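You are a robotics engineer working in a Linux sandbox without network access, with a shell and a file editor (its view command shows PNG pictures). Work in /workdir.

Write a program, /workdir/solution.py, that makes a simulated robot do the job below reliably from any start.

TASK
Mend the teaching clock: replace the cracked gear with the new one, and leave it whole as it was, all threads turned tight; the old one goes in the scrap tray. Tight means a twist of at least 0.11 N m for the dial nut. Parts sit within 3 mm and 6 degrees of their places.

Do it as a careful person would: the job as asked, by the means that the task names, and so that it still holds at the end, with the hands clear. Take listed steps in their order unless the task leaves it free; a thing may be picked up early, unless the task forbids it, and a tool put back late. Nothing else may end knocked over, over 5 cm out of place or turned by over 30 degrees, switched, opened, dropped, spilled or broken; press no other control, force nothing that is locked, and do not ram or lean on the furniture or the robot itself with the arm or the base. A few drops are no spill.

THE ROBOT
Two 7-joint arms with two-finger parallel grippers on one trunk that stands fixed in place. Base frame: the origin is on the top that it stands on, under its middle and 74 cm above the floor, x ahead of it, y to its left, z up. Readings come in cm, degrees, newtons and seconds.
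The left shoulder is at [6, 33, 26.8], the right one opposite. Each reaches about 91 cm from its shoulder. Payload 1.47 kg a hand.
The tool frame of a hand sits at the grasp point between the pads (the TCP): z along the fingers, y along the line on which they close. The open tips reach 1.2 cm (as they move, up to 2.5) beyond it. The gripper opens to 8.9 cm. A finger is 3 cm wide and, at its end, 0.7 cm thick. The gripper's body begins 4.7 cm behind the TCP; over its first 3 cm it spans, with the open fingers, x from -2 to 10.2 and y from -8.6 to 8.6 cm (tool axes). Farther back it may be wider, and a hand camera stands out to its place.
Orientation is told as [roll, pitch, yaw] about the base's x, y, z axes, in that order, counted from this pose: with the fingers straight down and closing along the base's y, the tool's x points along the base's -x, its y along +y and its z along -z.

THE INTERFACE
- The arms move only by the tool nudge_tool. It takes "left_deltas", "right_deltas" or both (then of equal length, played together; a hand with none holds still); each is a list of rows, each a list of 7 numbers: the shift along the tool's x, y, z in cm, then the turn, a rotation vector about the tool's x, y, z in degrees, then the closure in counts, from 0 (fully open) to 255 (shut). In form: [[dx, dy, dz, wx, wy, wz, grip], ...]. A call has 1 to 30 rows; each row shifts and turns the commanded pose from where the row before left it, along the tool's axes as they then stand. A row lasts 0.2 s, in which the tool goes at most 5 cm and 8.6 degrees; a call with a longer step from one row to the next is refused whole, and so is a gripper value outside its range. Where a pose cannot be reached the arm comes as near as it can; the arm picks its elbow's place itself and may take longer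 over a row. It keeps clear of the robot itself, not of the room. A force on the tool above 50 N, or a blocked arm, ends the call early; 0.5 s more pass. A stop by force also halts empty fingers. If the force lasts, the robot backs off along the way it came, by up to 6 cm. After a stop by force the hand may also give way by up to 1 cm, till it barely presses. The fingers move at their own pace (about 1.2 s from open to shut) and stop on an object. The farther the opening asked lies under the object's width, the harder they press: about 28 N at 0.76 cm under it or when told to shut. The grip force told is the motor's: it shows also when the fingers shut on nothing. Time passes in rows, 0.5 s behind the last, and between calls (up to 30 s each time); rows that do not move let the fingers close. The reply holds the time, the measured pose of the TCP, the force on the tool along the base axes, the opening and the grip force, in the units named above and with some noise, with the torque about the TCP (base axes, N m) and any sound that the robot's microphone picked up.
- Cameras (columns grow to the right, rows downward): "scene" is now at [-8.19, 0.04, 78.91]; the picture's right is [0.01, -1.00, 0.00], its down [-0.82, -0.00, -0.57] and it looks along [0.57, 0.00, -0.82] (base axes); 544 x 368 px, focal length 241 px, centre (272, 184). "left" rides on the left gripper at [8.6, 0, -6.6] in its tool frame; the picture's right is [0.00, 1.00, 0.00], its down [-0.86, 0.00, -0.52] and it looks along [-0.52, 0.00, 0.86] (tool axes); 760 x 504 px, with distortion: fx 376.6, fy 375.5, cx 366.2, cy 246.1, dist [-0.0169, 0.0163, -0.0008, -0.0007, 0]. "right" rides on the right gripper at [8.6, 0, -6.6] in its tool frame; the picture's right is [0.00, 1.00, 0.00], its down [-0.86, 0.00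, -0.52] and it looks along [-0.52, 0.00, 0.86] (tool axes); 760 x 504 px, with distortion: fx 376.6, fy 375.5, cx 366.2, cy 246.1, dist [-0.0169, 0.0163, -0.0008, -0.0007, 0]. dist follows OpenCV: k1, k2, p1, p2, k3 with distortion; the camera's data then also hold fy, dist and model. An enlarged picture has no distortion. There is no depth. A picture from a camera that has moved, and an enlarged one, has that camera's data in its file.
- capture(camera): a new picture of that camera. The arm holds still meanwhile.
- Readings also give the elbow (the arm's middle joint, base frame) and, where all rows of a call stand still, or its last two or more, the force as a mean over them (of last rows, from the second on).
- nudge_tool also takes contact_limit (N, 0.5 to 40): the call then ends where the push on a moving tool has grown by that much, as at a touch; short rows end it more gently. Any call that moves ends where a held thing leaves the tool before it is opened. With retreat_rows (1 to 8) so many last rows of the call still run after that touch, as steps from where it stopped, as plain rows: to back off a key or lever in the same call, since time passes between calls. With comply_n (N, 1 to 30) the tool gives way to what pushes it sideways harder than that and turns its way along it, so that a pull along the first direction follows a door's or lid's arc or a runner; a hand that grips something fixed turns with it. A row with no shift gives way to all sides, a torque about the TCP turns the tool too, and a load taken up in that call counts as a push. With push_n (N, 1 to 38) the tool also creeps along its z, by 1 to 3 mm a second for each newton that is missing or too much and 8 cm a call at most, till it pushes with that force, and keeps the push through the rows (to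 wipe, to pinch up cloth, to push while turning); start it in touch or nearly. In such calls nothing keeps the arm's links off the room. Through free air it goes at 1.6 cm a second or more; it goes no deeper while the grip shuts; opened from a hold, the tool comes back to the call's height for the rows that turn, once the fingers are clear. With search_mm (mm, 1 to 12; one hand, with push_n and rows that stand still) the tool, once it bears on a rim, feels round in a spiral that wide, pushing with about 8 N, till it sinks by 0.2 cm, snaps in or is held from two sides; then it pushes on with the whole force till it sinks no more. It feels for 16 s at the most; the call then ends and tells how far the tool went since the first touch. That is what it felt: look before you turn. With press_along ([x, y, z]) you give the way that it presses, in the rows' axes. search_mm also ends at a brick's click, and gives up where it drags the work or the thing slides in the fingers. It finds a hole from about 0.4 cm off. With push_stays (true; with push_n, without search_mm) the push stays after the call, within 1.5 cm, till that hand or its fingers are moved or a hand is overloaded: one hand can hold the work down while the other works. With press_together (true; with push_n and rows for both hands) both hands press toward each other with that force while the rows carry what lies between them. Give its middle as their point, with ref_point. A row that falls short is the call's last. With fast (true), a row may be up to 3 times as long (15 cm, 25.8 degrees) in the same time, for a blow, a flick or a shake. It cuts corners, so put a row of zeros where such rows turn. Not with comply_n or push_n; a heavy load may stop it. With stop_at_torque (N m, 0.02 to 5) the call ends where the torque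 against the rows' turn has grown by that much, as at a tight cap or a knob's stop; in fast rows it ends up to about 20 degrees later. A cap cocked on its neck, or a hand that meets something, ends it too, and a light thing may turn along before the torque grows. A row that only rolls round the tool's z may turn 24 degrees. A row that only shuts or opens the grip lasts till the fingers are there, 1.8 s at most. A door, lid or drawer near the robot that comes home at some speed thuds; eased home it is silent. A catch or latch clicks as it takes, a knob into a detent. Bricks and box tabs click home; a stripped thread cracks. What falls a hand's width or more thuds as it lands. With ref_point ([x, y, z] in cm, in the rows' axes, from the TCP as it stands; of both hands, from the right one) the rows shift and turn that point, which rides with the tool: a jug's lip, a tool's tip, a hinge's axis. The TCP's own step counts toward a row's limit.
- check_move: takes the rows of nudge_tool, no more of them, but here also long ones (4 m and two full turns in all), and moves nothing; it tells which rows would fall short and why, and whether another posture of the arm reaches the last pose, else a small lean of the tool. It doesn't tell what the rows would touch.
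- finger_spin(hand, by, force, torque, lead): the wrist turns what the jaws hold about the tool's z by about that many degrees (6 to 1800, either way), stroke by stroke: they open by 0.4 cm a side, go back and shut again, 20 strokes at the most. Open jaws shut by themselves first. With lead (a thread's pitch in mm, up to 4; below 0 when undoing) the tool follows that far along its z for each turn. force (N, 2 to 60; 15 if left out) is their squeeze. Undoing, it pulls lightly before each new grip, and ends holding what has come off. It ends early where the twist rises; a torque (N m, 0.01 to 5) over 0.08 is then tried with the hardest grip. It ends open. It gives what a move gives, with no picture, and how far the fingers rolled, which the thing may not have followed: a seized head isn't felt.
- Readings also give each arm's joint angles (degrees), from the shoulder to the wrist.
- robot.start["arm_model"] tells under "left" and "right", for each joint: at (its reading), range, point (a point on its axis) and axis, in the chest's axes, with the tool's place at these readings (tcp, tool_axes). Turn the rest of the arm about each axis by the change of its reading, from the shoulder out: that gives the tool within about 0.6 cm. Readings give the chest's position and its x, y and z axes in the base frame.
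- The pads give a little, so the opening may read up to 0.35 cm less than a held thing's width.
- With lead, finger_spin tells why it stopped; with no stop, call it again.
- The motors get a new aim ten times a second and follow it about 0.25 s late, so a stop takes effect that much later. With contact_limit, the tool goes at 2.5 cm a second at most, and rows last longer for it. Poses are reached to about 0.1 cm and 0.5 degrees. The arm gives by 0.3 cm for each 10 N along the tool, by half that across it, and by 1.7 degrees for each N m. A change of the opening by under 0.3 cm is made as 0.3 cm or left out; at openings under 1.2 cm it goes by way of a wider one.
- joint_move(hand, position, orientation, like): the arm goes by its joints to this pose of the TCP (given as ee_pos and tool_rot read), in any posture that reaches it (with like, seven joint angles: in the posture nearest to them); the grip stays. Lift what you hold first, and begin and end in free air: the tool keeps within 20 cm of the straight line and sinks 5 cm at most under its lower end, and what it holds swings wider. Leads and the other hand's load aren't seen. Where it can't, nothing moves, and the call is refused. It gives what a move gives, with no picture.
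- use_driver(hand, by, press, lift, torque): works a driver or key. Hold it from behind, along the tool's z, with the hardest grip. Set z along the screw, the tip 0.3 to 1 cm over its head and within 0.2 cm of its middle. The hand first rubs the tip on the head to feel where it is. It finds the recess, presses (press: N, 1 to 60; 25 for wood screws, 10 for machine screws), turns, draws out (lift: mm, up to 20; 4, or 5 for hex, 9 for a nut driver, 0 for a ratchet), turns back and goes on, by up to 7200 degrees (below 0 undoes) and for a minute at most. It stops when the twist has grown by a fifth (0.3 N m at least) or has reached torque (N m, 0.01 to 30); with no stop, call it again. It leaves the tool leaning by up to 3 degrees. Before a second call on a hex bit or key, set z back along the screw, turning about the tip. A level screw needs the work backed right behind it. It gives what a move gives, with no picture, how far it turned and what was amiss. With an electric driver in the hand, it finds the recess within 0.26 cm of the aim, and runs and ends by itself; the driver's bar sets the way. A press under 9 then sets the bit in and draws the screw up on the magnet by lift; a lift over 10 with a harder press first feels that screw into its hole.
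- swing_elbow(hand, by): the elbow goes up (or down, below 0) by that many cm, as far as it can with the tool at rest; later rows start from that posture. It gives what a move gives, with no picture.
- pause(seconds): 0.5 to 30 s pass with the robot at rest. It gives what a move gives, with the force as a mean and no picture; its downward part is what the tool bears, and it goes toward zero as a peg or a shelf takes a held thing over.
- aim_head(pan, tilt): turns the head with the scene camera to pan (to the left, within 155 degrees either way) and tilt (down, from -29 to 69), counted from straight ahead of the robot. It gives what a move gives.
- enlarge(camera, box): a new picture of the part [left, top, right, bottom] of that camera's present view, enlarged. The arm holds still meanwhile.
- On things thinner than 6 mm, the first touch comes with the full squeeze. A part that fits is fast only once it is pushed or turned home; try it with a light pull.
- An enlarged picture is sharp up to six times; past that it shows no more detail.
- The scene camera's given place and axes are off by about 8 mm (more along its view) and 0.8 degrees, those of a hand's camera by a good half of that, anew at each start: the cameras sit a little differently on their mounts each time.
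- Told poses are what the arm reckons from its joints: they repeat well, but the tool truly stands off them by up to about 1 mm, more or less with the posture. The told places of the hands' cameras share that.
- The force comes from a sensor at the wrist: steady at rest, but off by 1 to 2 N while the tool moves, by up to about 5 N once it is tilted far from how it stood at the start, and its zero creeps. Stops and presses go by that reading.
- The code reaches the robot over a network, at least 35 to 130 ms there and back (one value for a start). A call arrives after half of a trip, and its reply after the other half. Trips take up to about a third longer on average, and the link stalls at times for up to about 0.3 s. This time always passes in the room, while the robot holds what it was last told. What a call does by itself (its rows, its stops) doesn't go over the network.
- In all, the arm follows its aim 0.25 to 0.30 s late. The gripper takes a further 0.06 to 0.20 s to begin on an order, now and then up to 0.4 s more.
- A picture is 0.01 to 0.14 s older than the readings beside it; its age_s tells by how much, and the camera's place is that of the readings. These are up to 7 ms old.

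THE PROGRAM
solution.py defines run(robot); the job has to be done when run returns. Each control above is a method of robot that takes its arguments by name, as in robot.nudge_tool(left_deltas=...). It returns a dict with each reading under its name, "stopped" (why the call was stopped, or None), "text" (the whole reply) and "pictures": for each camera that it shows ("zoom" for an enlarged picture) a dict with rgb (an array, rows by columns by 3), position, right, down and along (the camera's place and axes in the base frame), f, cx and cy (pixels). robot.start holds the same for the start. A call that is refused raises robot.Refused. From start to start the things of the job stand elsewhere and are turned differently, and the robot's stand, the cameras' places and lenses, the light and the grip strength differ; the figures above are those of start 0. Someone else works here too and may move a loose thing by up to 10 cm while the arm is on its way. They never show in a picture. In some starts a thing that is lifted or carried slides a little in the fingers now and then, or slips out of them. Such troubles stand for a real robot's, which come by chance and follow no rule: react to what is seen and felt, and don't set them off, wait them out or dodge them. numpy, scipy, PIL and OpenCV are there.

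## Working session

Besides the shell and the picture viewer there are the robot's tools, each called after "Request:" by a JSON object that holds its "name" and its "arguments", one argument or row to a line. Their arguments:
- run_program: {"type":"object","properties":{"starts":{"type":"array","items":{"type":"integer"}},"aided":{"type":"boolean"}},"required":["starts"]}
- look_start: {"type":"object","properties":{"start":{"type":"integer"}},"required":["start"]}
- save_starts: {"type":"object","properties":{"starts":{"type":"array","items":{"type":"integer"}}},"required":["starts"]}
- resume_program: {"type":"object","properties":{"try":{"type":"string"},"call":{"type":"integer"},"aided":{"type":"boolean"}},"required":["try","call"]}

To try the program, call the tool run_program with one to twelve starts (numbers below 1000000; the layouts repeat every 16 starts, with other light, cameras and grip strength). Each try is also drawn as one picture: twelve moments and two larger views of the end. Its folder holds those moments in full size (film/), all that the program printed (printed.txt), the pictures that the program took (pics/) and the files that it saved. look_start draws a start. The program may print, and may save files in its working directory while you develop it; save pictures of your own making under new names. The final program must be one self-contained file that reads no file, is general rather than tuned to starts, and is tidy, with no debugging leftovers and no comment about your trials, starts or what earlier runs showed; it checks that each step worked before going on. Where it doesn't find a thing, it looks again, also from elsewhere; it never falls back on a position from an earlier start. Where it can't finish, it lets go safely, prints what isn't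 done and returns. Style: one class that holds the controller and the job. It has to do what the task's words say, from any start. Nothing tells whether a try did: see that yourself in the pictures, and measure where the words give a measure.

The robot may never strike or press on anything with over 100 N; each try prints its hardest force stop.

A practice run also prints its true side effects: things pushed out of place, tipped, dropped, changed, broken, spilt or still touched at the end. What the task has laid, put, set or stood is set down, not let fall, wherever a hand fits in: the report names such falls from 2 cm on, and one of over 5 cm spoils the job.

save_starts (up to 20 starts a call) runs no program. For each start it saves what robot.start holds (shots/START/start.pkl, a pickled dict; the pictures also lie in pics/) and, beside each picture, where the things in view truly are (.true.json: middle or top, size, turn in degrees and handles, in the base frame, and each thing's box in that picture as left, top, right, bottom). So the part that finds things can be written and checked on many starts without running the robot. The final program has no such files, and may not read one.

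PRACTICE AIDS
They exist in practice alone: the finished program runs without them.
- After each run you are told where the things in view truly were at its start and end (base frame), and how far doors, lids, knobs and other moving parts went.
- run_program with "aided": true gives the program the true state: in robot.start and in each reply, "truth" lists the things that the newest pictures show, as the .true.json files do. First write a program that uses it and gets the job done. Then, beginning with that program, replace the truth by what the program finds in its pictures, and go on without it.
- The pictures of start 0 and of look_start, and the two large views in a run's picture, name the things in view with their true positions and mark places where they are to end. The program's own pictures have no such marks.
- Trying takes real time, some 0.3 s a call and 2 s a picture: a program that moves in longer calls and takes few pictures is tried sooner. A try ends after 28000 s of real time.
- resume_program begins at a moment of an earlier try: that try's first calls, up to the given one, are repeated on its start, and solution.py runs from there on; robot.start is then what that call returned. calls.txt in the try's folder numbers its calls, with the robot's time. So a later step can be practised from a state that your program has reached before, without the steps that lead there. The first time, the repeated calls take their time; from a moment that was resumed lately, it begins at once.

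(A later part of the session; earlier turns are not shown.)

```bash
cd /workdir; cat > solution.py <<'E'
import numpy as np
def run(robot):
    r = robot.enlarge(camera="scene", box=[130,115,250,290])
    print(r["text"])
    print({k:(v.shape if hasattr(v,'shape') and v.ndim>1 else v) for k,v in r["pictures"]["zoom"].items()})
    r = robot.enlarge(camera="scene", box=[140,120,240,200])
    r = robot.enlarge(camera="scene", box=[140,190,240,280])
    r = robot.enlarge(camera="scene", box=[235,110,335,220])
E
for s in 3 9 11; do for c in scene left right; do echo $s $c; python3 -c "
import json
for t in json.load(open('shots/$s/pics/000_$c.true.json'))['things']:
    print('   ',t['name'],t.get('centre',t.get('top')),t['size'],t['yaw'],t.get('tilt'),t.get('foot_top_z'))
"; done; done
```

```text
3 scene
    teaching clock dial [40.2, 2.2, 4.5] [23.2, 23.2, 7.4] 137.0 0 [0.8, 8.3]
    new gear [31.4, 20.0, 1.9] [6.2, 6.2, 2.1] 137.0 0 [0.8, 2.9]
    hour hand [39.1, 3.2, 4.9] [9.5, 6.7, 2.1] 137.0 0 [3.8, 5.9]
    minute hand [37.4, -0.7, 6.3] [10.3, 2.2, 1.1] -133.0 3 [5.5, 7.2]
    dial nut [40.2, 2.2, 7.8] [2.8, 2.8, 1.2] 137.0 0 [7.2, 8.4]
    cracked gear [43.1, 5.3, 3.9] [6.2, 6.2, 2.1] 137.0 0 [2.8, 4.9]
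    scrap tray [52.3, -20.0, 1.2] [10.0, 10.0] 137.0 None None
    clock lesson board [40.2, 2.2, 0.9] [62.0, 31.0, 1.7] 137.0 0 [0.0, 1.7]
    scrap tray [52.3, -20.0, 1.9] [11.0, 11.0, 2.2] 137.0 0 [0.8, 3.0]
3 left
    teaching clock dial [40.2, 2.2, 4.5] [23.2, 23.2, 7.4] 137.0 0 [0.8, 8.3]
    new gear [31.4, 20.0, 1.9] [6.2, 6.2, 2.1] 137.0 0 [0.8, 2.9]
    hour hand [39.1, 3.2, 4.9] [9.5, 6.7, 2.1] 137.0 0 [3.8, 5.9]
    minute hand [37.4, -0.7, 6.3] [10.3, 2.2, 1.1] -133.0 3 [5.5, 7.2]
    dial nut [40.2, 2.2, 7.8] [2.8, 2.8, 1.2] 137.0 0 [7.2, 8.4]
    cracked gear [43.1, 5.3, 3.9] [6.2, 6.2, 2.1] 137.0 0 [2.8, 4.9]
    scrap tray [52.3, -20.0, 1.2] [10.0, 10.0] 137.0 None None
    clock lesson board [40.2, 2.2, 0.9] [62.0, 31.0, 1.7] 137.0 0 [0.0, 1.7]
    scrap tray [52.3, -20.0, 1.9] [11.0, 11.0, 2.2] 137.0 0 [0.8, 3.0]
3 right
    teaching clock dial [40.2, 2.2, 4.5] [23.2, 23.2, 7.4] 137.0 0 [0.8, 8.3]
    new gear [31.4, 20.0, 1.9] [6.2, 6.2, 2.1] 137.0 0 [0.8, 2.9]
    hour hand [39.1, 3.2, 4.9] [9.5, 6.7, 2.1] 137.0 0 [3.8, 5.9]
    minute hand [37.4, -0.7, 6.3] [10.3, 2.2, 1.1] -133.0 3 [5.5, 7.2]
    dial nut [40.2, 2.2, 7.8] [2.8, 2.8, 1.2] 137.0 0 [7.2, 8.4]
    cracked gear [43.1, 5.3, 3.9] [6.2, 6.2, 2.1] 137.0 0 [2.8, 4.9]
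    scrap tray [52.3, -20.0, 1.2] [10.0, 10.0] 137.0 None None
    clock lesson board [40.2, 2.2, 0.9] [62.0, 31.0, 1.7] 137.0 0 [0.0, 1.7]
    scrap tray [52.3, -20.0, 1.9] [11.0, 11.0, 2.2] 137.0 0 [0.8, 3.0]
9 scene
    teaching clock dial [54.3, 2.6, 4.5] [23.2, 23.2, 7.4] 46.0 0 [0.8, 8.3]
    hour hand [55.8, 2.5, 4.9] [9.5, 6.7, 2.1] -6.0 0 [3.8, 5.9]
    minute hand [57.5, 5.1, 6.3] [10.3, 2.2, 1.1] 38.0 3 [5.5, 7.2]
    dial nut [54.3, 2.6, 7.8] [2.8, 2.8, 1.2] 46.0 0 [7.2, 8.4]
    cracked gear [57.3, -0.3, 3.9] [6.2, 6.2, 2.1] 46.0 0 [2.8, 4.9]
    scrap tray [31.8, -9.0, 1.2] [10.0, 10.0] 46.0 None None
    scrap tray [31.8, -9.0, 1.9] [11.0, 11.0, 2.2] 46.0 0 [0.8, 3.0]
    clock lesson board [54.3, 2.6, 0.9] [62.0, 31.0, 1.7] 46.0 0 [0.0, 1.7]
9 left
    teaching clock dial [54.3, 2.6, 4.5] [23.2, 23.2, 7.4] 46.0 0 [0.8, 8.3]
    hour hand [55.8, 2.5, 4.9] [9.5, 6.7, 2.1] -6.0 0 [3.8, 5.9]
    minute hand [57.5, 5.1, 6.3] [10.3, 2.2, 1.1] 38.0 3 [5.5, 7.2]
    dial nut [54.3, 2.6, 7.8] [2.8, 2.8, 1.2] 46.0 0 [7.2, 8.4]
    cracked gear [57.3, -0.3, 3.9] [6.2, 6.2, 2.1] 46.0 0 [2.8, 4.9]
    scrap tray [31.8, -9.0, 1.2] [10.0, 10.0] 46.0 None None
    scrap tray [31.8, -9.0, 1.9] [11.0, 11.0, 2.2] 46.0 0 [0.8, 3.0]
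    clock lesson board [54.3, 2.6, 0.9] [62.0, 31.0, 1.7] 46.0 0 [0.0, 1.7]
9 right
    teaching clock dial [54.3, 2.6, 4.5] [23.2, 23.2, 7.4] 46.0 0 [0.8, 8.3]
    hour hand [55.8, 2.5, 4.9] [9.5, 6.7, 2.1] -6.0 0 [3.8, 5.9]
    minute hand [57.5, 5.1, 6.3] [10.3, 2.2, 1.1] 38.0 3 [5.5, 7.2]
    dial nut [54.3, 2.6, 7.8] [2.8, 2.8, 1.2] 46.0 0 [7.2, 8.4]
    cracked gear [57.3, -0.3, 3.9] [6.2, 6.2, 2.1] 46.0 0 [2.8, 4.9]
    scrap tray [31.8, -9.0, 1.2] [10.0, 10.0] 46.0 None None
    scrap tray [31.8, -9.0, 1.9] [11.0, 11.0, 2.2] 46.0 0 [0.8, 3.0]
    clock lesson board [54.3, 2.6, 0.9] [62.0, 31.0, 1.7] 46.0 0 [0.0, 1.7]
11 scene
    teaching clock dial [46.0, -5.5, 4.5] [23.2, 23.2, 7.4] 40.0 0 [0.8, 8.3]
    new gear [64.6, 1.1, 1.9] [6.2, 6.2, 2.1] 40.0 0 [0.8, 2.9]
    scrap tray [22.4, -14.8, 1.2] [10.0, 10.0] 40.0 None None
    leaflet [43.8, -10.8, 10.0] [42.0, 19.3, 26.5] 45.0 91 [-0.5, 20.6]
    clock lesson board [45.9, -5.5, 0.9] [62.0, 31.0, 1.7] 40.0 0 [0.0, 1.7]
    scrap tray [22.4, -14.8, 1.9] [11.0, 11.0, 2.2] 40.0 0 [0.8, 3.0]
11 left
    teaching clock dial [46.0, -5.5, 4.5] [23.2, 23.2, 7.4] 40.0 0 [0.8, 8.3]
    new gear [64.6, 1.1, 1.9] [6.2, 6.2, 2.1] 40.0 0 [0.8, 2.9]
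    scrap tray [22.4, -14.8, 1.2] [10.0, 10.0] 40.0 None None
    leaflet [43.8, -10.8, 10.0] [42.0, 19.3, 26.5] 45.0 91 [-0.5, 20.6]
    clock lesson board [45.9, -5.5, 0.9] [62.0, 31.0, 1.7] 40.0 0 [0.0, 1.7]
    scrap tray [22.4, -14.8, 1.9] [11.0, 11.0, 2.2] 40.0 0 [0.8, 3.0]
11 right
    teaching clock dial [46.0, -5.5, 4.5] [23.2, 23.2, 7.4] 40.0 0 [0.8, 8.3]
    new gear [64.6, 1.1, 1.9] [6.2, 6.2, 2.1] 40.0 0 [0.8, 2.9]
    scrap tray [22.4, -14.8, 1.2] [10.0, 10.0] 40.0 None None
    leaflet [43.8, -10.8, 10.0] [42.0, 19.3, 26.5] 45.0 91 [-0.5, 20.6]
    clock lesson board [45.9, -5.5, 0.9] [62.0, 31.0, 1.7] 40.0 0 [0.0, 1.7]
    scrap tray [22.4, -14.8, 1.9] [11.0, 11.0, 2.2] 40.0 0 [0.8, 3.0]
```

Request:
{"name": "run_program", "arguments": {
  "starts": [2],
  "aided": true
}}

```text
start 2: the program ran to its end; ended at 0 s after 4 calls; force stops 0; side effects: none; picture: runs/004_start2/film.png
truly, at the start (base frame, cm): teaching clock dial middle [51.1, -21.6, 4.5], turned -1.0 degrees; new gear middle [69.5, -28.9, 1.9], turned -1.0 degrees; hour hand middle [52.5, -21.7, 4.9], turned -1.0 degrees; minute hand middle [51.2, -17.6, 6.3], turned 89.0 degrees; dial nut middle [51.1, -21.6, 7.8], turned -1.0 degrees; cracked gear middle [51.0, -25.8, 3.9], turned -1.0 degrees; scrap tray top [27.2, -13.3, 1.2], turned -1.0 degrees; leaflet middle [34.2, 11.7, 13.3], turned -8.0 degrees; clock lesson board middle [51.1, -21.6, 0.9], turned -1.0 degrees; scrap tray middle [27.2, -13.3, 1.9], turned -1.0 degrees
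truly, at the end (base frame, cm): teaching clock dial middle [51.1, -21.6, 4.5], turned -1.0 degrees; new gear middle [69.5, -28.9, 1.9], turned -1.0 degrees; hour hand middle [52.5, -21.7, 4.9], turned -1.0 degrees; minute hand middle [51.2, -17.6, 6.3], turned 89.0 degrees; dial nut middle [51.1, -21.6, 7.8], turned -1.0 degrees; cracked gear middle [51.0, -25.8, 3.9], turned -1.0 degrees; scrap tray top [27.2, -13.3, 1.2], turned -1.0 degrees; leaflet middle [34.2, 11.7, 13.3], turned -8.0 degrees; clock lesson board middle [51.1, -21.6, 0.9], turned -1.0 degrees; scrap tray middle [27.2, -13.3, 1.9], turned -1.0 degrees
2.10 times; it has an f, cx and cy of its own
{'position': array([-8.41, -1.65, 78.85]), 'right': array([-0.2115, -0.9774,  0.    ]), 'down': array([-0.8042,  0.174 , -0.5684]), 'along': array([ 0.5555, -0.1202, -0.8228]), 'f': 513.2, 'cx': 444.4, 'cy': 145.1, 'age_s': 0.088, 'rgb': (368, 544, 3)}
```

```bash
cd /workdir; ls -R runs/004_start2; cat runs/004_start2/calls.txt; python3 -c "
from PIL import Image
import glob
fs=sorted(glob.glob('runs/004_start2/pics/*zoom*.png'))
W=Image.new('RGB',(544*2*2,368*2*2))
for i,f in enumerate(fs):
    W.paste(Image.open(f).resize((1088,736),Image.LANCZOS),(1088*(i%2),736*(i//2)))
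W.save('pics/a.png')
W=Image.new('RGB',(760*3,504*2))
for i,d in enumerate(['002_start9','003_start11']):
  for j,c in enumerate(['scene','left','right']):
    W.paste(Image.open(f'shots/{[9,11][i]}/pics/000_{c}.png'),(760*j,504*i))
W.save('pics/b.png')
"
```

```text
runs/004_start2:
calls.txt
film
film.png
pics
printed.txt
solution.py

runs/004_start2/film:
00_0s.png
01_0s.png
02_0s.png
03_0s.png
04_0s.png
05_0s.png
06_0s.png
07_0s.png
08_0s.png
09_0s.png
10_0s.png
11_0s.png

runs/004_start2/pics:
000_left.json
000_left.png
000_right.json
000_right.png
000_scene.json
000_scene.png
001_zoom.json
001_zoom.png
002_zoom.json
002_zoom.png
003_zoom.json
003_zoom.png
004_zoom.json
004_zoom.png
1 0.1 s enlarge
2 0.1 s enlarge
3 0.3 s enlarge
4 0.3 s enlarge
```

View /workdir/pics/a.png

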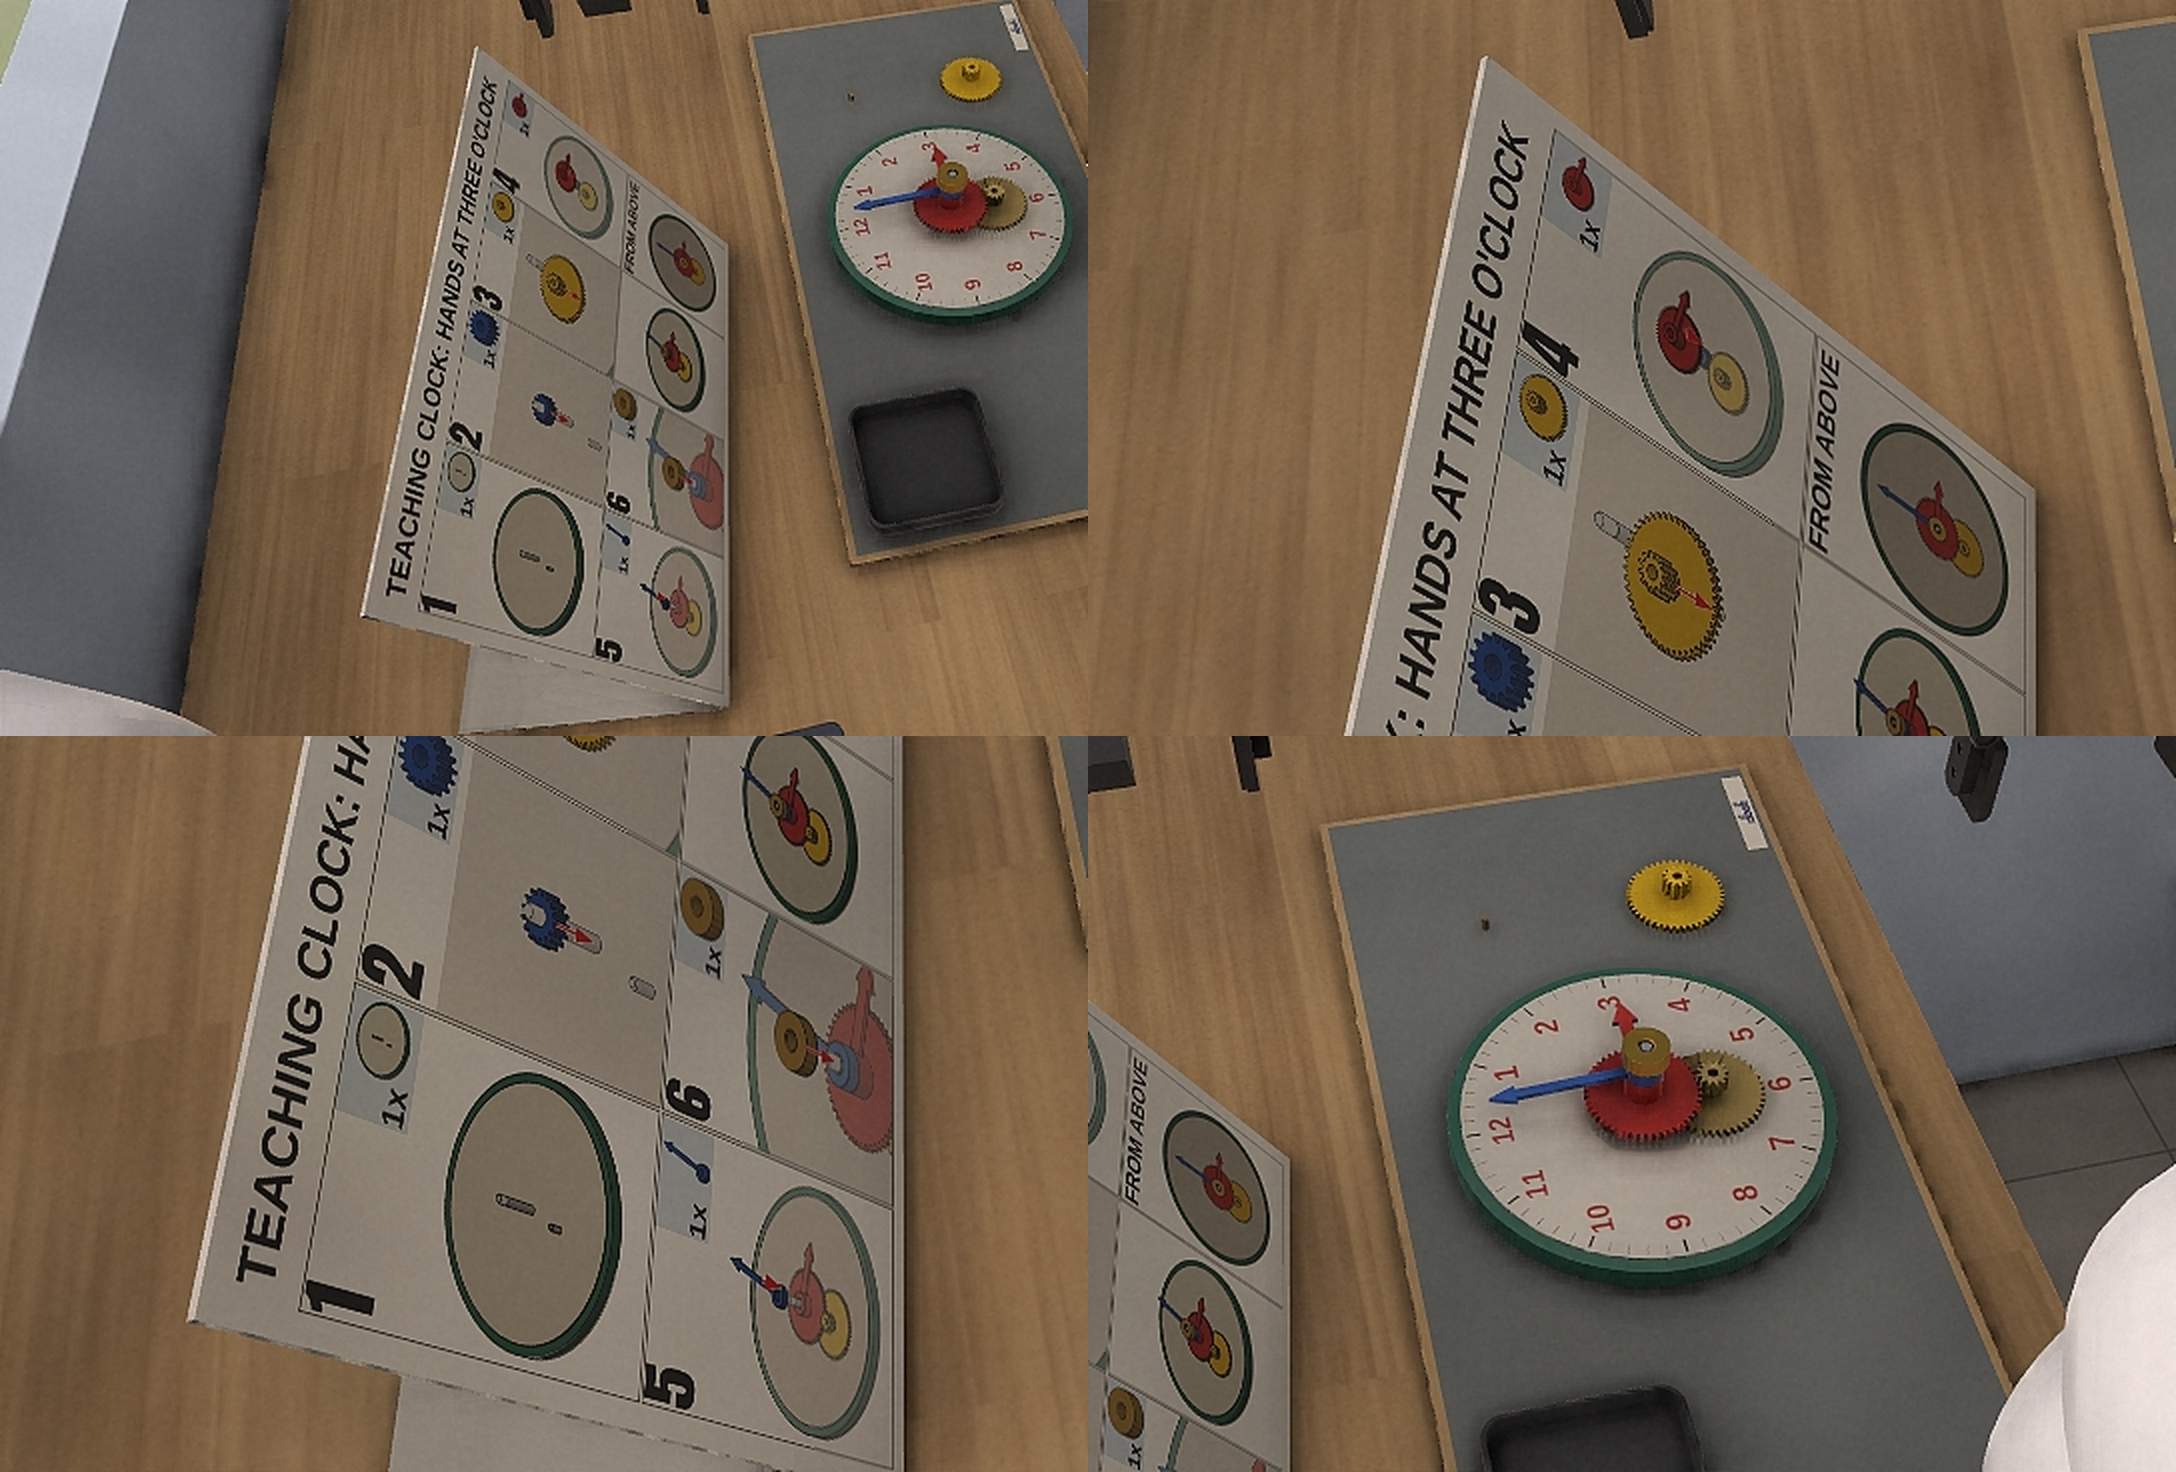

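View /workdir/pics/b.png

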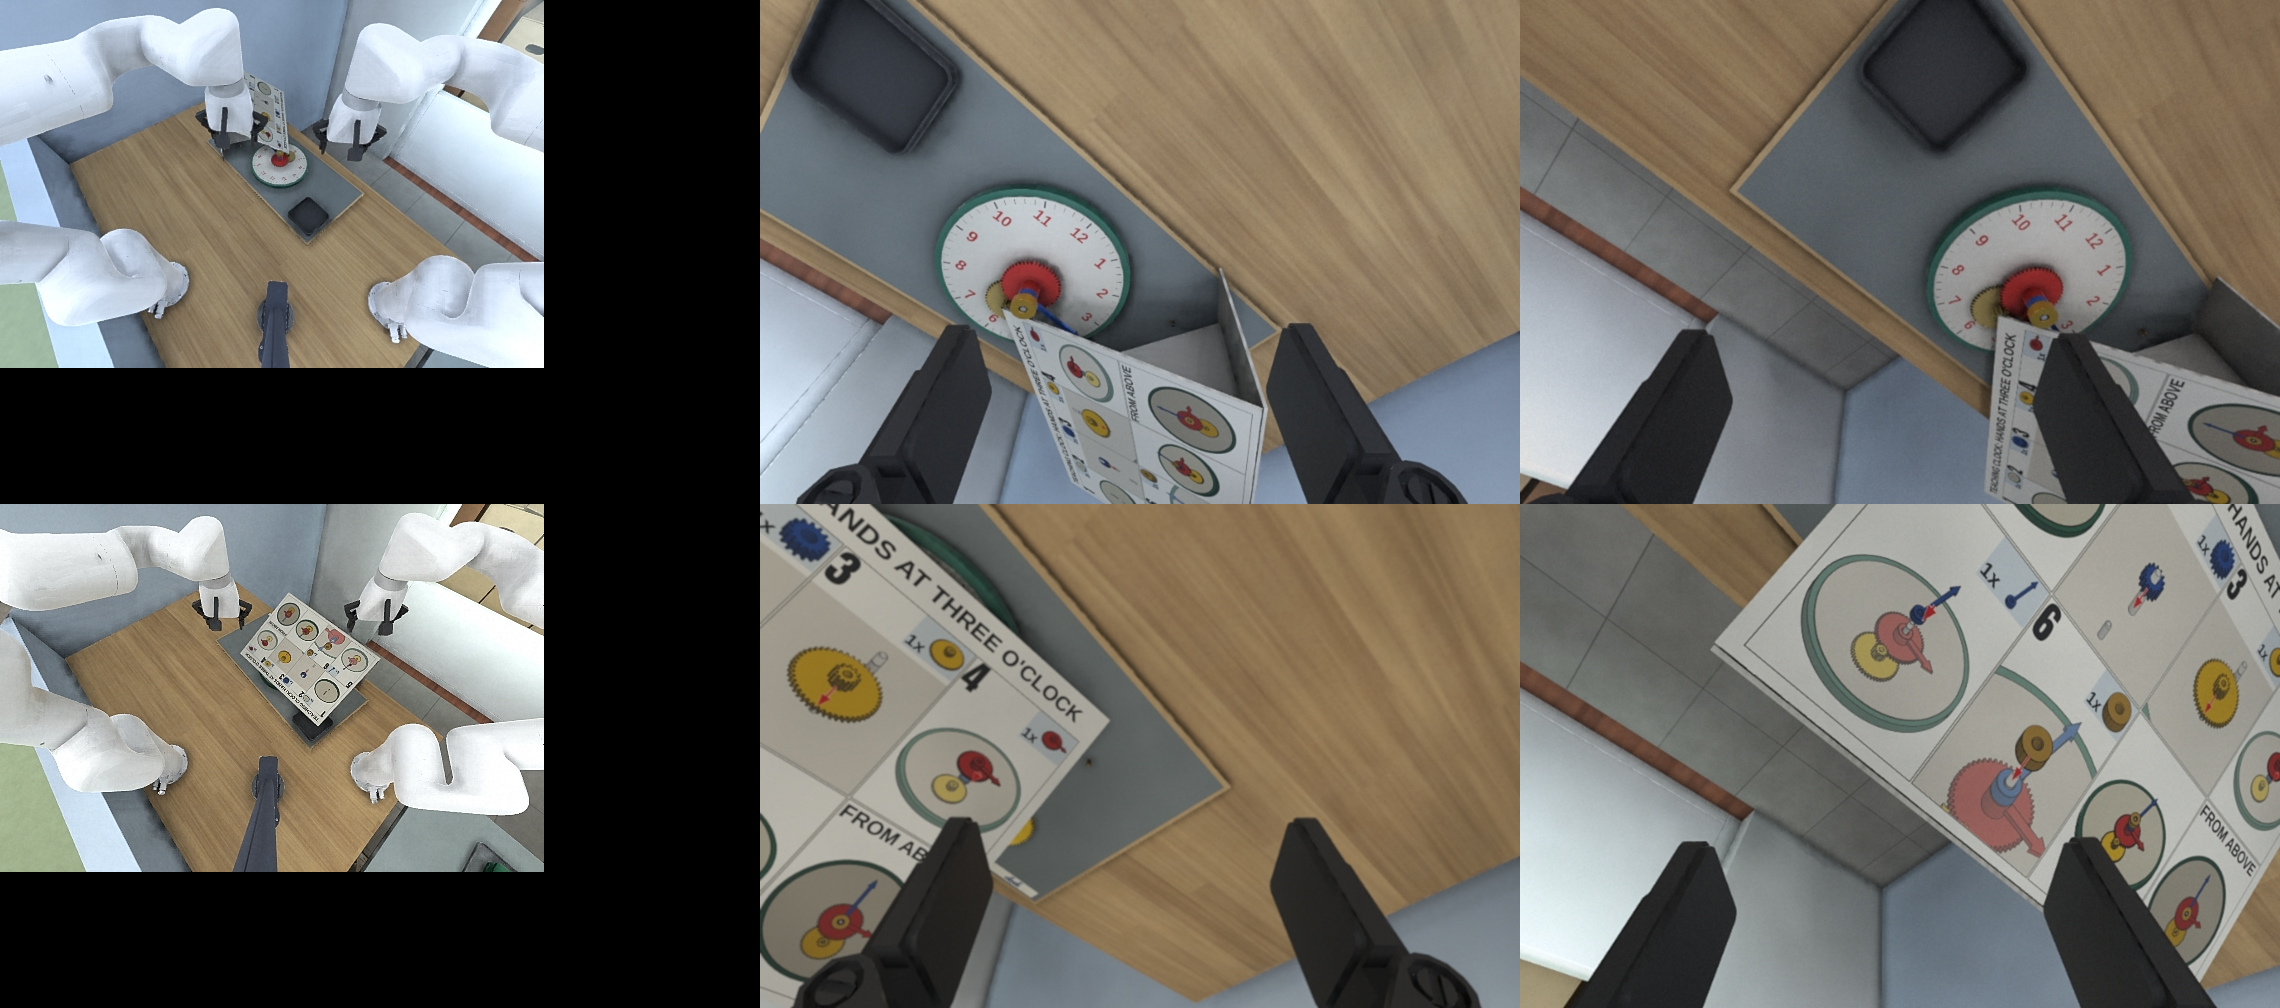

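Request:
{"name": "save_starts", "arguments": {
  "starts": [25,27,41,43,57,59,73,75,19,35,16,17,18,20,21,22,23,24,28,30]
}}

```text
shots/25: start.pkl, pics/000_scene.true.json, pics/000_right.true.json, pics/000_left.true.json
shots/27: start.pkl, pics/000_scene.true.json, pics/000_right.true.json, pics/000_left.true.json
shots/41: start.pkl, pics/000_scene.true.json, pics/000_right.true.json, pics/000_left.true.json
shots/43: start.pkl, pics/000_scene.true.json, pics/000_right.true.json, pics/000_left.true.json
shots/57: start.pkl, pics/000_scene.true.json, pics/000_right.true.json, pics/000_left.true.json
shots/59: start.pkl, pics/000_scene.true.json, pics/000_right.true.json, pics/000_left.true.json
shots/73: start.pkl, pics/000_scene.true.json, pics/000_right.true.json, pics/000_left.true.json
shots/75: start.pkl, pics/000_scene.true.json, pics/000_right.true.json, pics/000_left.true.json
shots/19: start.pkl, pics/000_scene.true.json, pics/000_right.true.json, pics/000_left.true.json
shots/35: start.pkl, pics/000_scene.true.json, pics/000_right.true.json, pics/000_left.true.json
shots/16: start.pkl, pics/000_scene.true.json, pics/000_right.true.json, pics/000_left.true.json
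shots/17: start.pkl, pics/000_scene.true.json, pics/000_right.true.json, pics/000_left.true.json
shots/18: start.pkl, pics/000_scene.true.json, pics/000_right.true.json, pics/000_left.true.json
shots/20: start.pkl, pics/000_scene.true.json, pics/000_right.true.json, pics/000_left.true.json
shots/21: start.pkl, pics/000_scene.true.json, pics/000_right.true.json, pics/000_left.true.json
shots/22: start.pkl, pics/000_scene.true.json, pics/000_right.true.json, pics/000_left.true.json
shots/23: start.pkl, pics/000_scene.true.json, pics/000_right.true.json, pics/000_left.true.json
shots/24: start.pkl, pics/000_scene.true.json, pics/000_right.true.json, pics/000_left.true.json
shots/28: start.pkl, pics/000_scene.true.json, pics/000_right.true.json, pics/000_left.true.json
shots/30: start.pkl, pics/000_scene.true.json, pics/000_right.true.json, pics/000_left.true.json
```

```bash
cd /workdir; python3 -c "
import json,pickle
from PIL import Image
S=[25, 27, 41, 43, 57, 59, 73, 75, 19, 35, 16, 17, 18, 20, 21, 22, 23, 24, 28, 30]
W=Image.new('RGB',(544*4,368*3))
for i,s in enumerate(S):
    d=pickle.load(open(f'shots/{s}/start.pkl','rb'))
    print('==',s,s%16,d['left_ee_pos'],d['right_ee_pos'],d['head pan, tilt'])
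    for t in json.load(open(f'shots/{s}/pics/000_scene.true.json'))['things']:
        if t['name'] in ('leaflet','teaching clock dial','new gear','minute hand'): print('   ',t['name'],t.get('centre',t.get('top')),t['yaw'],t.get('tilt'),end=';')
    print()
    if i<12: W.paste(Image.open(f'/workdir/shots/{s}/pics/000_scene.png'),(544*(i%4),368*(i//4)))
W.save('pics/a.png')
"
```

```text
== 25 9 [34.43, 18.66, 34.34] [44.87, -20.68, 29.77] [-4.8, 54.3]
    teaching clock dial [54.3, 2.6, 4.5] 46.0 0;    minute hand [57.5, 5.1, 6.3] 38.0 3;
== 27 11 [38.47, 7.4, 35.51] [41.24, -21.03, 30.55] [-16.0, 58.8]
    teaching clock dial [46.0, -5.5, 4.5] 40.0 0;    leaflet [43.8, -10.8, 10.0] 45.0 91;
== 41 9 [40.18, 22.97, 29.02] [37.75, -10.36, 29.99] [1.6, 54.8]
    teaching clock dial [54.3, 2.6, 4.5] 46.0 0;    minute hand [57.5, 5.1, 6.3] 38.0 3;    leaflet [76.4, 14.5, 10.1] -174.0 91;
== 43 11 [37.52, 11.22, 35.58] [39.27, -24.51, 33.67] [-9.8, 58.0]
    teaching clock dial [46.0, -5.5, 4.5] 40.0 0;    leaflet [43.8, -10.8, 10.0] 45.0 91;
== 57 9 [36.31, 14.74, 34.5] [44.1, -14.14, 28.59] [-7.4, 55.1]
    teaching clock dial [54.3, 2.6, 4.5] 46.0 0;    minute hand [57.5, 5.1, 6.3] 38.0 3;
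== 59 11 [45.57, 8.04, 27.9] [34.42, -18.65, 34.66] [-8.9, 58.3]
    teaching clock dial [46.0, -5.5, 4.5] 40.0 0;    leaflet [43.8, -10.8, 10.0] 45.0 91;
== 73 9 [40.52, 22.37, 26.4] [35.76, -15.97, 31.53] [23.2, 52.2]
    teaching clock dial [54.3, 2.6, 4.5] 46.0 0;    new gear [72.2, 11.0, 1.9] 46.0 0;    minute hand [57.5, 5.1, 6.3] 38.0 3;    leaflet [76.4, 14.5, 10.1] -174.0 91;
== 75 11 [37.48, 11.28, 31.91] [34.25, -18.95, 35.98] [1.3, 60.1]
    teaching clock dial [46.0, -5.5, 4.5] 40.0 0;    leaflet [43.8, -10.8, 10.0] 45.0 91;
== 19 3 [43.37, 16.12, 28.43] [36.95, -12.95, 32.79] [-1.8, 57.6]
    teaching clock dial [40.2, 2.2, 4.5] 137.0 0;    new gear [31.4, 20.0, 1.9] 137.0 0;    minute hand [37.4, -0.8, 6.3] -133.0 3;
== 35 3 [40.36, 22.63, 27.7] [37.58, -11.08, 32.69] [-6.4, 58.2]
    teaching clock dial [40.2, 2.2, 4.5] 137.0 0;    new gear [31.4, 20.0, 1.9] 137.0 0;    minute hand [37.4, -0.7, 6.3] -133.0 3;
== 16 0 [37.94, 9.64, 34.67] [66.53, -32.96, 21.63] [-25.4, 58.7]
    teaching clock dial [46.6, -6.0, 4.5] 41.0 0;    new gear [65.2, 0.8, 1.9] 41.0 0;    minute hand [43.9, -2.9, 6.3] 131.0 3;    leaflet [21.7, 22.0, 13.3] 51.0 0;
== 17 1 [37.74, 10.35, 29.71] [38.07, -26.2, 34.19] [-6.9, 53.3]
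    teaching clock dial [49.4, -5.8, 4.5] 91.0 0;    new gear [56.0, 12.8, 1.9] 91.0 0;    minute hand [45.3, -5.9, 6.3] -179.0 3;    leaflet [20.8, 0.8, 13.3] 91.0 0;
== 18 2 [46.31, 0.51, 31.96] [42.55, -47.9, 26.96] [-15.5, 55.2]
    teaching clock dial [51.1, -21.6, 4.5] -1.0 0;    new gear [69.5, -28.9, 1.9] -1.0 0;    minute hand [51.2, -17.6, 6.3] 89.0 3;    leaflet [34.2, 11.7, 13.3] -8.0 0;
== 20 4 [46.27, -0.74, 26.24] [34.25, -31.15, 33.91] [-23.4, 56.5]
    teaching clock dial [51.9, -20.4, 4.5] 4.0 0;    new gear [70.8, -26.1, 1.9] 4.0 0;    minute hand [51.6, -16.3, 6.3] 94.0 3;    leaflet [37.6, 9.8, 13.3] -3.0 0;
== 21 5 [46.21, -2.12, 35.11] [43.97, -45.5, 32.23] [-19.1, 52.1]
    teaching clock dial [58.8, -21.2, 4.5] 6.0 0;    new gear [78.0, -26.1, 1.9] 6.0 0;    minute hand [58.4, -17.2, 6.3] 96.0 3;    leaflet [37.8, 13.3, 13.3] -11.0 0;
== 22 6 [38.65, 6.39, 33.64] [66.55, -33.01, 21.64] [-33.7, 59.8]
    teaching clock dial [42.2, -10.2, 4.5] 44.0 0;    new gear [60.4, -2.3, 1.9] 44.0 0;    minute hand [39.4, -7.3, 6.3] 134.0 3;    leaflet [22.7, 19.6, 13.3] 62.0 0;
== 23 7 [46.24, 2.13, 30.08] [55.0, -33.06, 30.08] [-31.1, 50.2]
    teaching clock dial [49.1, -20.0, 4.5] 7.0 0;    new gear [68.3, -24.9, 1.9] 7.0 0;    minute hand [48.7, -16.0, 6.3] 97.0 3;    leaflet [35.2, 15.7, 13.3] -11.0 0;
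== 24 8 [40.93, 21.55, 31.45] [54.98, -33.01, 31.5] [-0.9, 58.2]
    teaching clock dial [44.9, 2.2, 4.5] 49.0 0;    new gear [62.2, 11.7, 1.9] 49.0 0;    minute hand [41.8, 4.8, 6.3] 139.0 3;    leaflet [28.5, 30.5, 13.3] 46.0 0;
== 28 12 [35.67, 16.14, 36.09] [37.84, -10.01, 34.13] [1.5, 59.1]
    teaching clock dial [36.9, 2.8, 4.5] 135.0 0;    new gear [28.9, 20.9, 1.9] 135.0 0;    minute hand [34.0, 0.0, 6.3] -135.0 3;    leaflet [21.6, -24.4, 13.3] 136.0 0;
== 30 14 [35.02, 17.44, 33.0] [66.52, -32.99, 21.6] [-4.2, 54.7]
    teaching clock dial [55.1, 5.6, 4.5] 50.0 0;    new gear [72.5, 15.2, 1.9] 50.0 0;    minute hand [52.0, 8.2, 6.3] 140.0 3;    leaflet [21.6, 20.9, 13.3] 54.0 0;
```

View /workdir/pics/a.png

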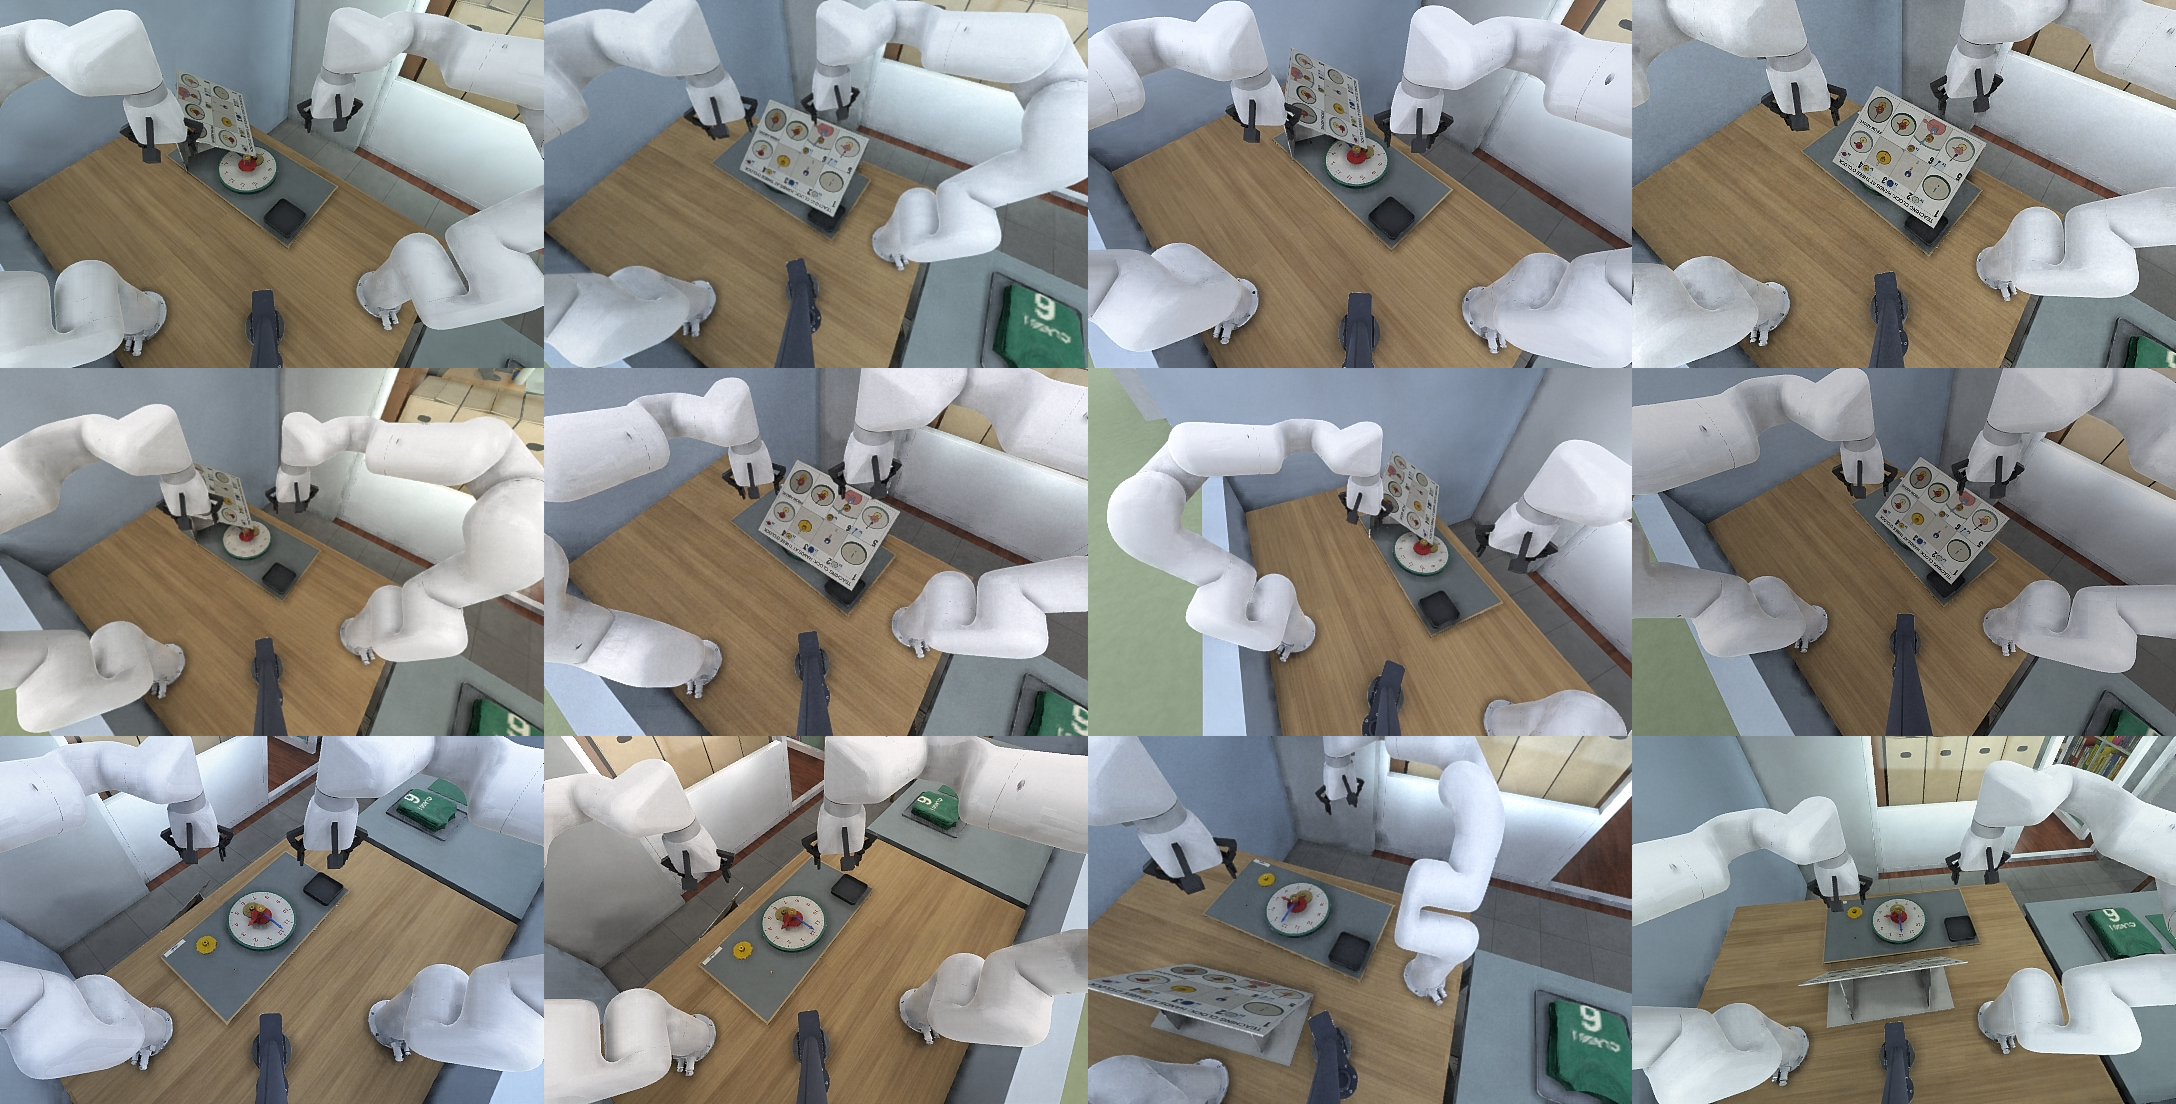

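```bash
mkdir -p /workdir/dev; cd /workdir/dev; cat > lib0.py <<'E'
import numpy as np, pickle, time
from scipy.spatial.transform import Rotation as Rot
np.set_printoptions(precision=3, suppress=True, linewidth=160)
R0=np.diag([-1.,1.,-1.])
def rpy2R(r): return Rot.from_euler('xyz',r,degrees=True).as_matrix()@R0
def R2rpy(R): return Rot.from_matrix(R@R0).as_euler('xyz',degrees=True)
def Rz(a): return Rot.from_euler('z',a,degrees=True).as_matrix()
def down(yaw,pitch=0): return Rz(yaw)@Rot.from_euler('y',pitch,degrees=True).as_matrix()@R0
class B:
    def __init__(s,robot,hand):
        s.r=robot; s.h=hand; s.last=robot.start; s.grip=0; s.truth={}; s.upd(robot.start); s.log=[]
    def upd(s,r):
        if s.h+'_ee_pos' in r: s.last=r
        for t in r.get('truth',[]) or []:
            if 'centre' in t: s.truth[t['name']]=t
        return r
    def pose(s): return np.array(s.last[s.h+'_ee_pos'],float), rpy2R(s.last[s.h+'_tool_rot'])
    def show(s,tag=''):
        l=s.last;h=s.h
        print(tag,'t',l['t'],l[h+'_ee_pos'],l[h+'_tool_rot'],'F',l[h+'_wrist_force'],'M',l[h+'_moment'],'op',l[h+'_opening'],l[h+'_grip_force'],'stop',l['stopped'])
    def rows(s,p,R,step=3.,ang=7.,p0=None,Ra=None):
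        if p0 is None: p0,Ra=s.pose()
        rv=Rot.from_matrix(Ra.T@R).as_rotvec(degrees=True)
        n=int(max(1,np.ceil(np.linalg.norm(p-p0)/step),np.ceil(np.linalg.norm(rv)/ang)))
        out=[];Rc=Ra
        for i in range(n):
            out.append([*(Rc.T@(p-p0)/n),*(rv/n),s.grip]); Rc=Rc@Rot.from_rotvec(rv/n,degrees=True).as_matrix()
        return [[float(x) for x in r] for r in out]
    def nudge(s,rows,**k): return s.upd(s.r.nudge_tool(**{s.h+'_deltas':rows},**k))
    def go(s,p,R=None,step=3.,ang=7.,**k):
        if R is None: R=s.pose()[1]
        rows=s.rows(np.array(p,float),R,step,ang)
        for i in range(0,len(rows),30):
            r=s.nudge(rows[i:i+30],**k)
            if r['stopped']: break
        return r
    def setgrip(s,g):
        s.grip=g; return s.nudge([[0,0,0,0,0,0,g]])
    def cap(s,cam=None,tag=''):
        cam=cam or s.h
        r=s.upd(s.r.capture(camera=cam)); p=r['pictures'][cam]; s.log.append((tag,cam,p,s.pose(),r.get('truth'))); return p
    def zoom(s,box,cam=None,tag=''):
        r=s.upd(s.r.enlarge(camera=cam or s.h,box=[int(x) for x in box])); p=r['pictures']['zoom']; s.log.append((tag,'zoom',p,s.pose(),r.get('truth'))); return p
    def campix(s,P):
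        p,R=s.pose(); q=R.T@(np.array(P)-p)-np.array([8.6,0,-6.6])
        a=np.array([-.516,0,.8565]);d=np.array([-.8565,0,-.516])
        return np.array([366+376.6*q[1]/(q@a),246+376*(q@d)/(q@a)]),q@a
    def zoomat(s,P,half,tag=''):
        c,z=s.campix(P); w=376*half/z; h=w*504/760
        c=np.clip(c,[w,h],[760-w,504-h])
        return s.zoom([c[0]-w,c[1]-h,c[0]+w,c[1]+h],tag=tag)
    def view(s,P,yaw,elev,dist):
        # camera looks at P from distance dist, elevation elev, heading yaw
        R=down(yaw,-(58.94-elev))
        a=R@np.array([-.516,0,.8565])
        p=np.array(P)-a*dist-R@np.array([8.6,0,-6.6])
        return p,R
    def save(s,n='log.pkl'): pickle.dump(s.log,open(n,'wb'))
E
cat > e1.py <<'E'
def run(robot):
    b=B(robot,'right')
    print(robot.start.keys()); print(robot.start['truth'])
    c=np.array(b.truth['teaching clock dial']['centre'])
    r=b.go([c[0],c[1],25],down(0)); print(r['text']); print(r.keys(), r['pictures'].keys())
    b.cap()
    P=[c[0],c[1],5.5]
    for yaw,elev,dist in [(0,59,19),(0,85,19),(45,35,19),(-45,35,19),(0,25,21)]:
        p,R=b.view(P,yaw,elev,dist)
        print(p, b.r.check_move(right_deltas=b.rows(p,R,100,360))['text'])
        b.go(p,R); b.show('view'); print(b.last['right_joint angles'])
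        b.cap(); b.zoomat(P,5)
    b.go([c[0],c[1],20],down(0))
    g=np.array(b.truth['new gear']['centre'])
    p,R=b.view(g,0,59,17); b.go(p+[0,0,8],R); b.go(p,R); b.show('gear'); b.cap(); b.zoomat(g,5)
    p,R=b.view(g,0,35,19); b.go(p,R); b.show('gear'); b.cap(); b.zoomat(g,5)
    b.go(b.pose()[0]+[0,0,10],down(0))
    q=c+[14,-11,0]
    for grip in (0,100,160,190,220,255):
        b.grip=grip
        b.go([q[0],q[1],8] if grip==0 and False else [q[0]+2,q[1]+12,8],down(0)); b.setgrip(grip); b.go([q[0]+2,q[1]+12,3.9]);b.show('pre')
        r=b.go(b.pose()[0]-[0,0,2.5],step=.1,contact_limit=3); b.show('touch %d'%grip)
        if grip==0: print(r['text'])
        b.upd(robot.pause(seconds=.5)); b.show('  pause')
        b.go(b.pose()[0]+[0,0,2]); b.show('  up2'); b.cap()
    b.save()
E
cat lib0.py e1.py > ../solution.py
```

```text
(no output)
```

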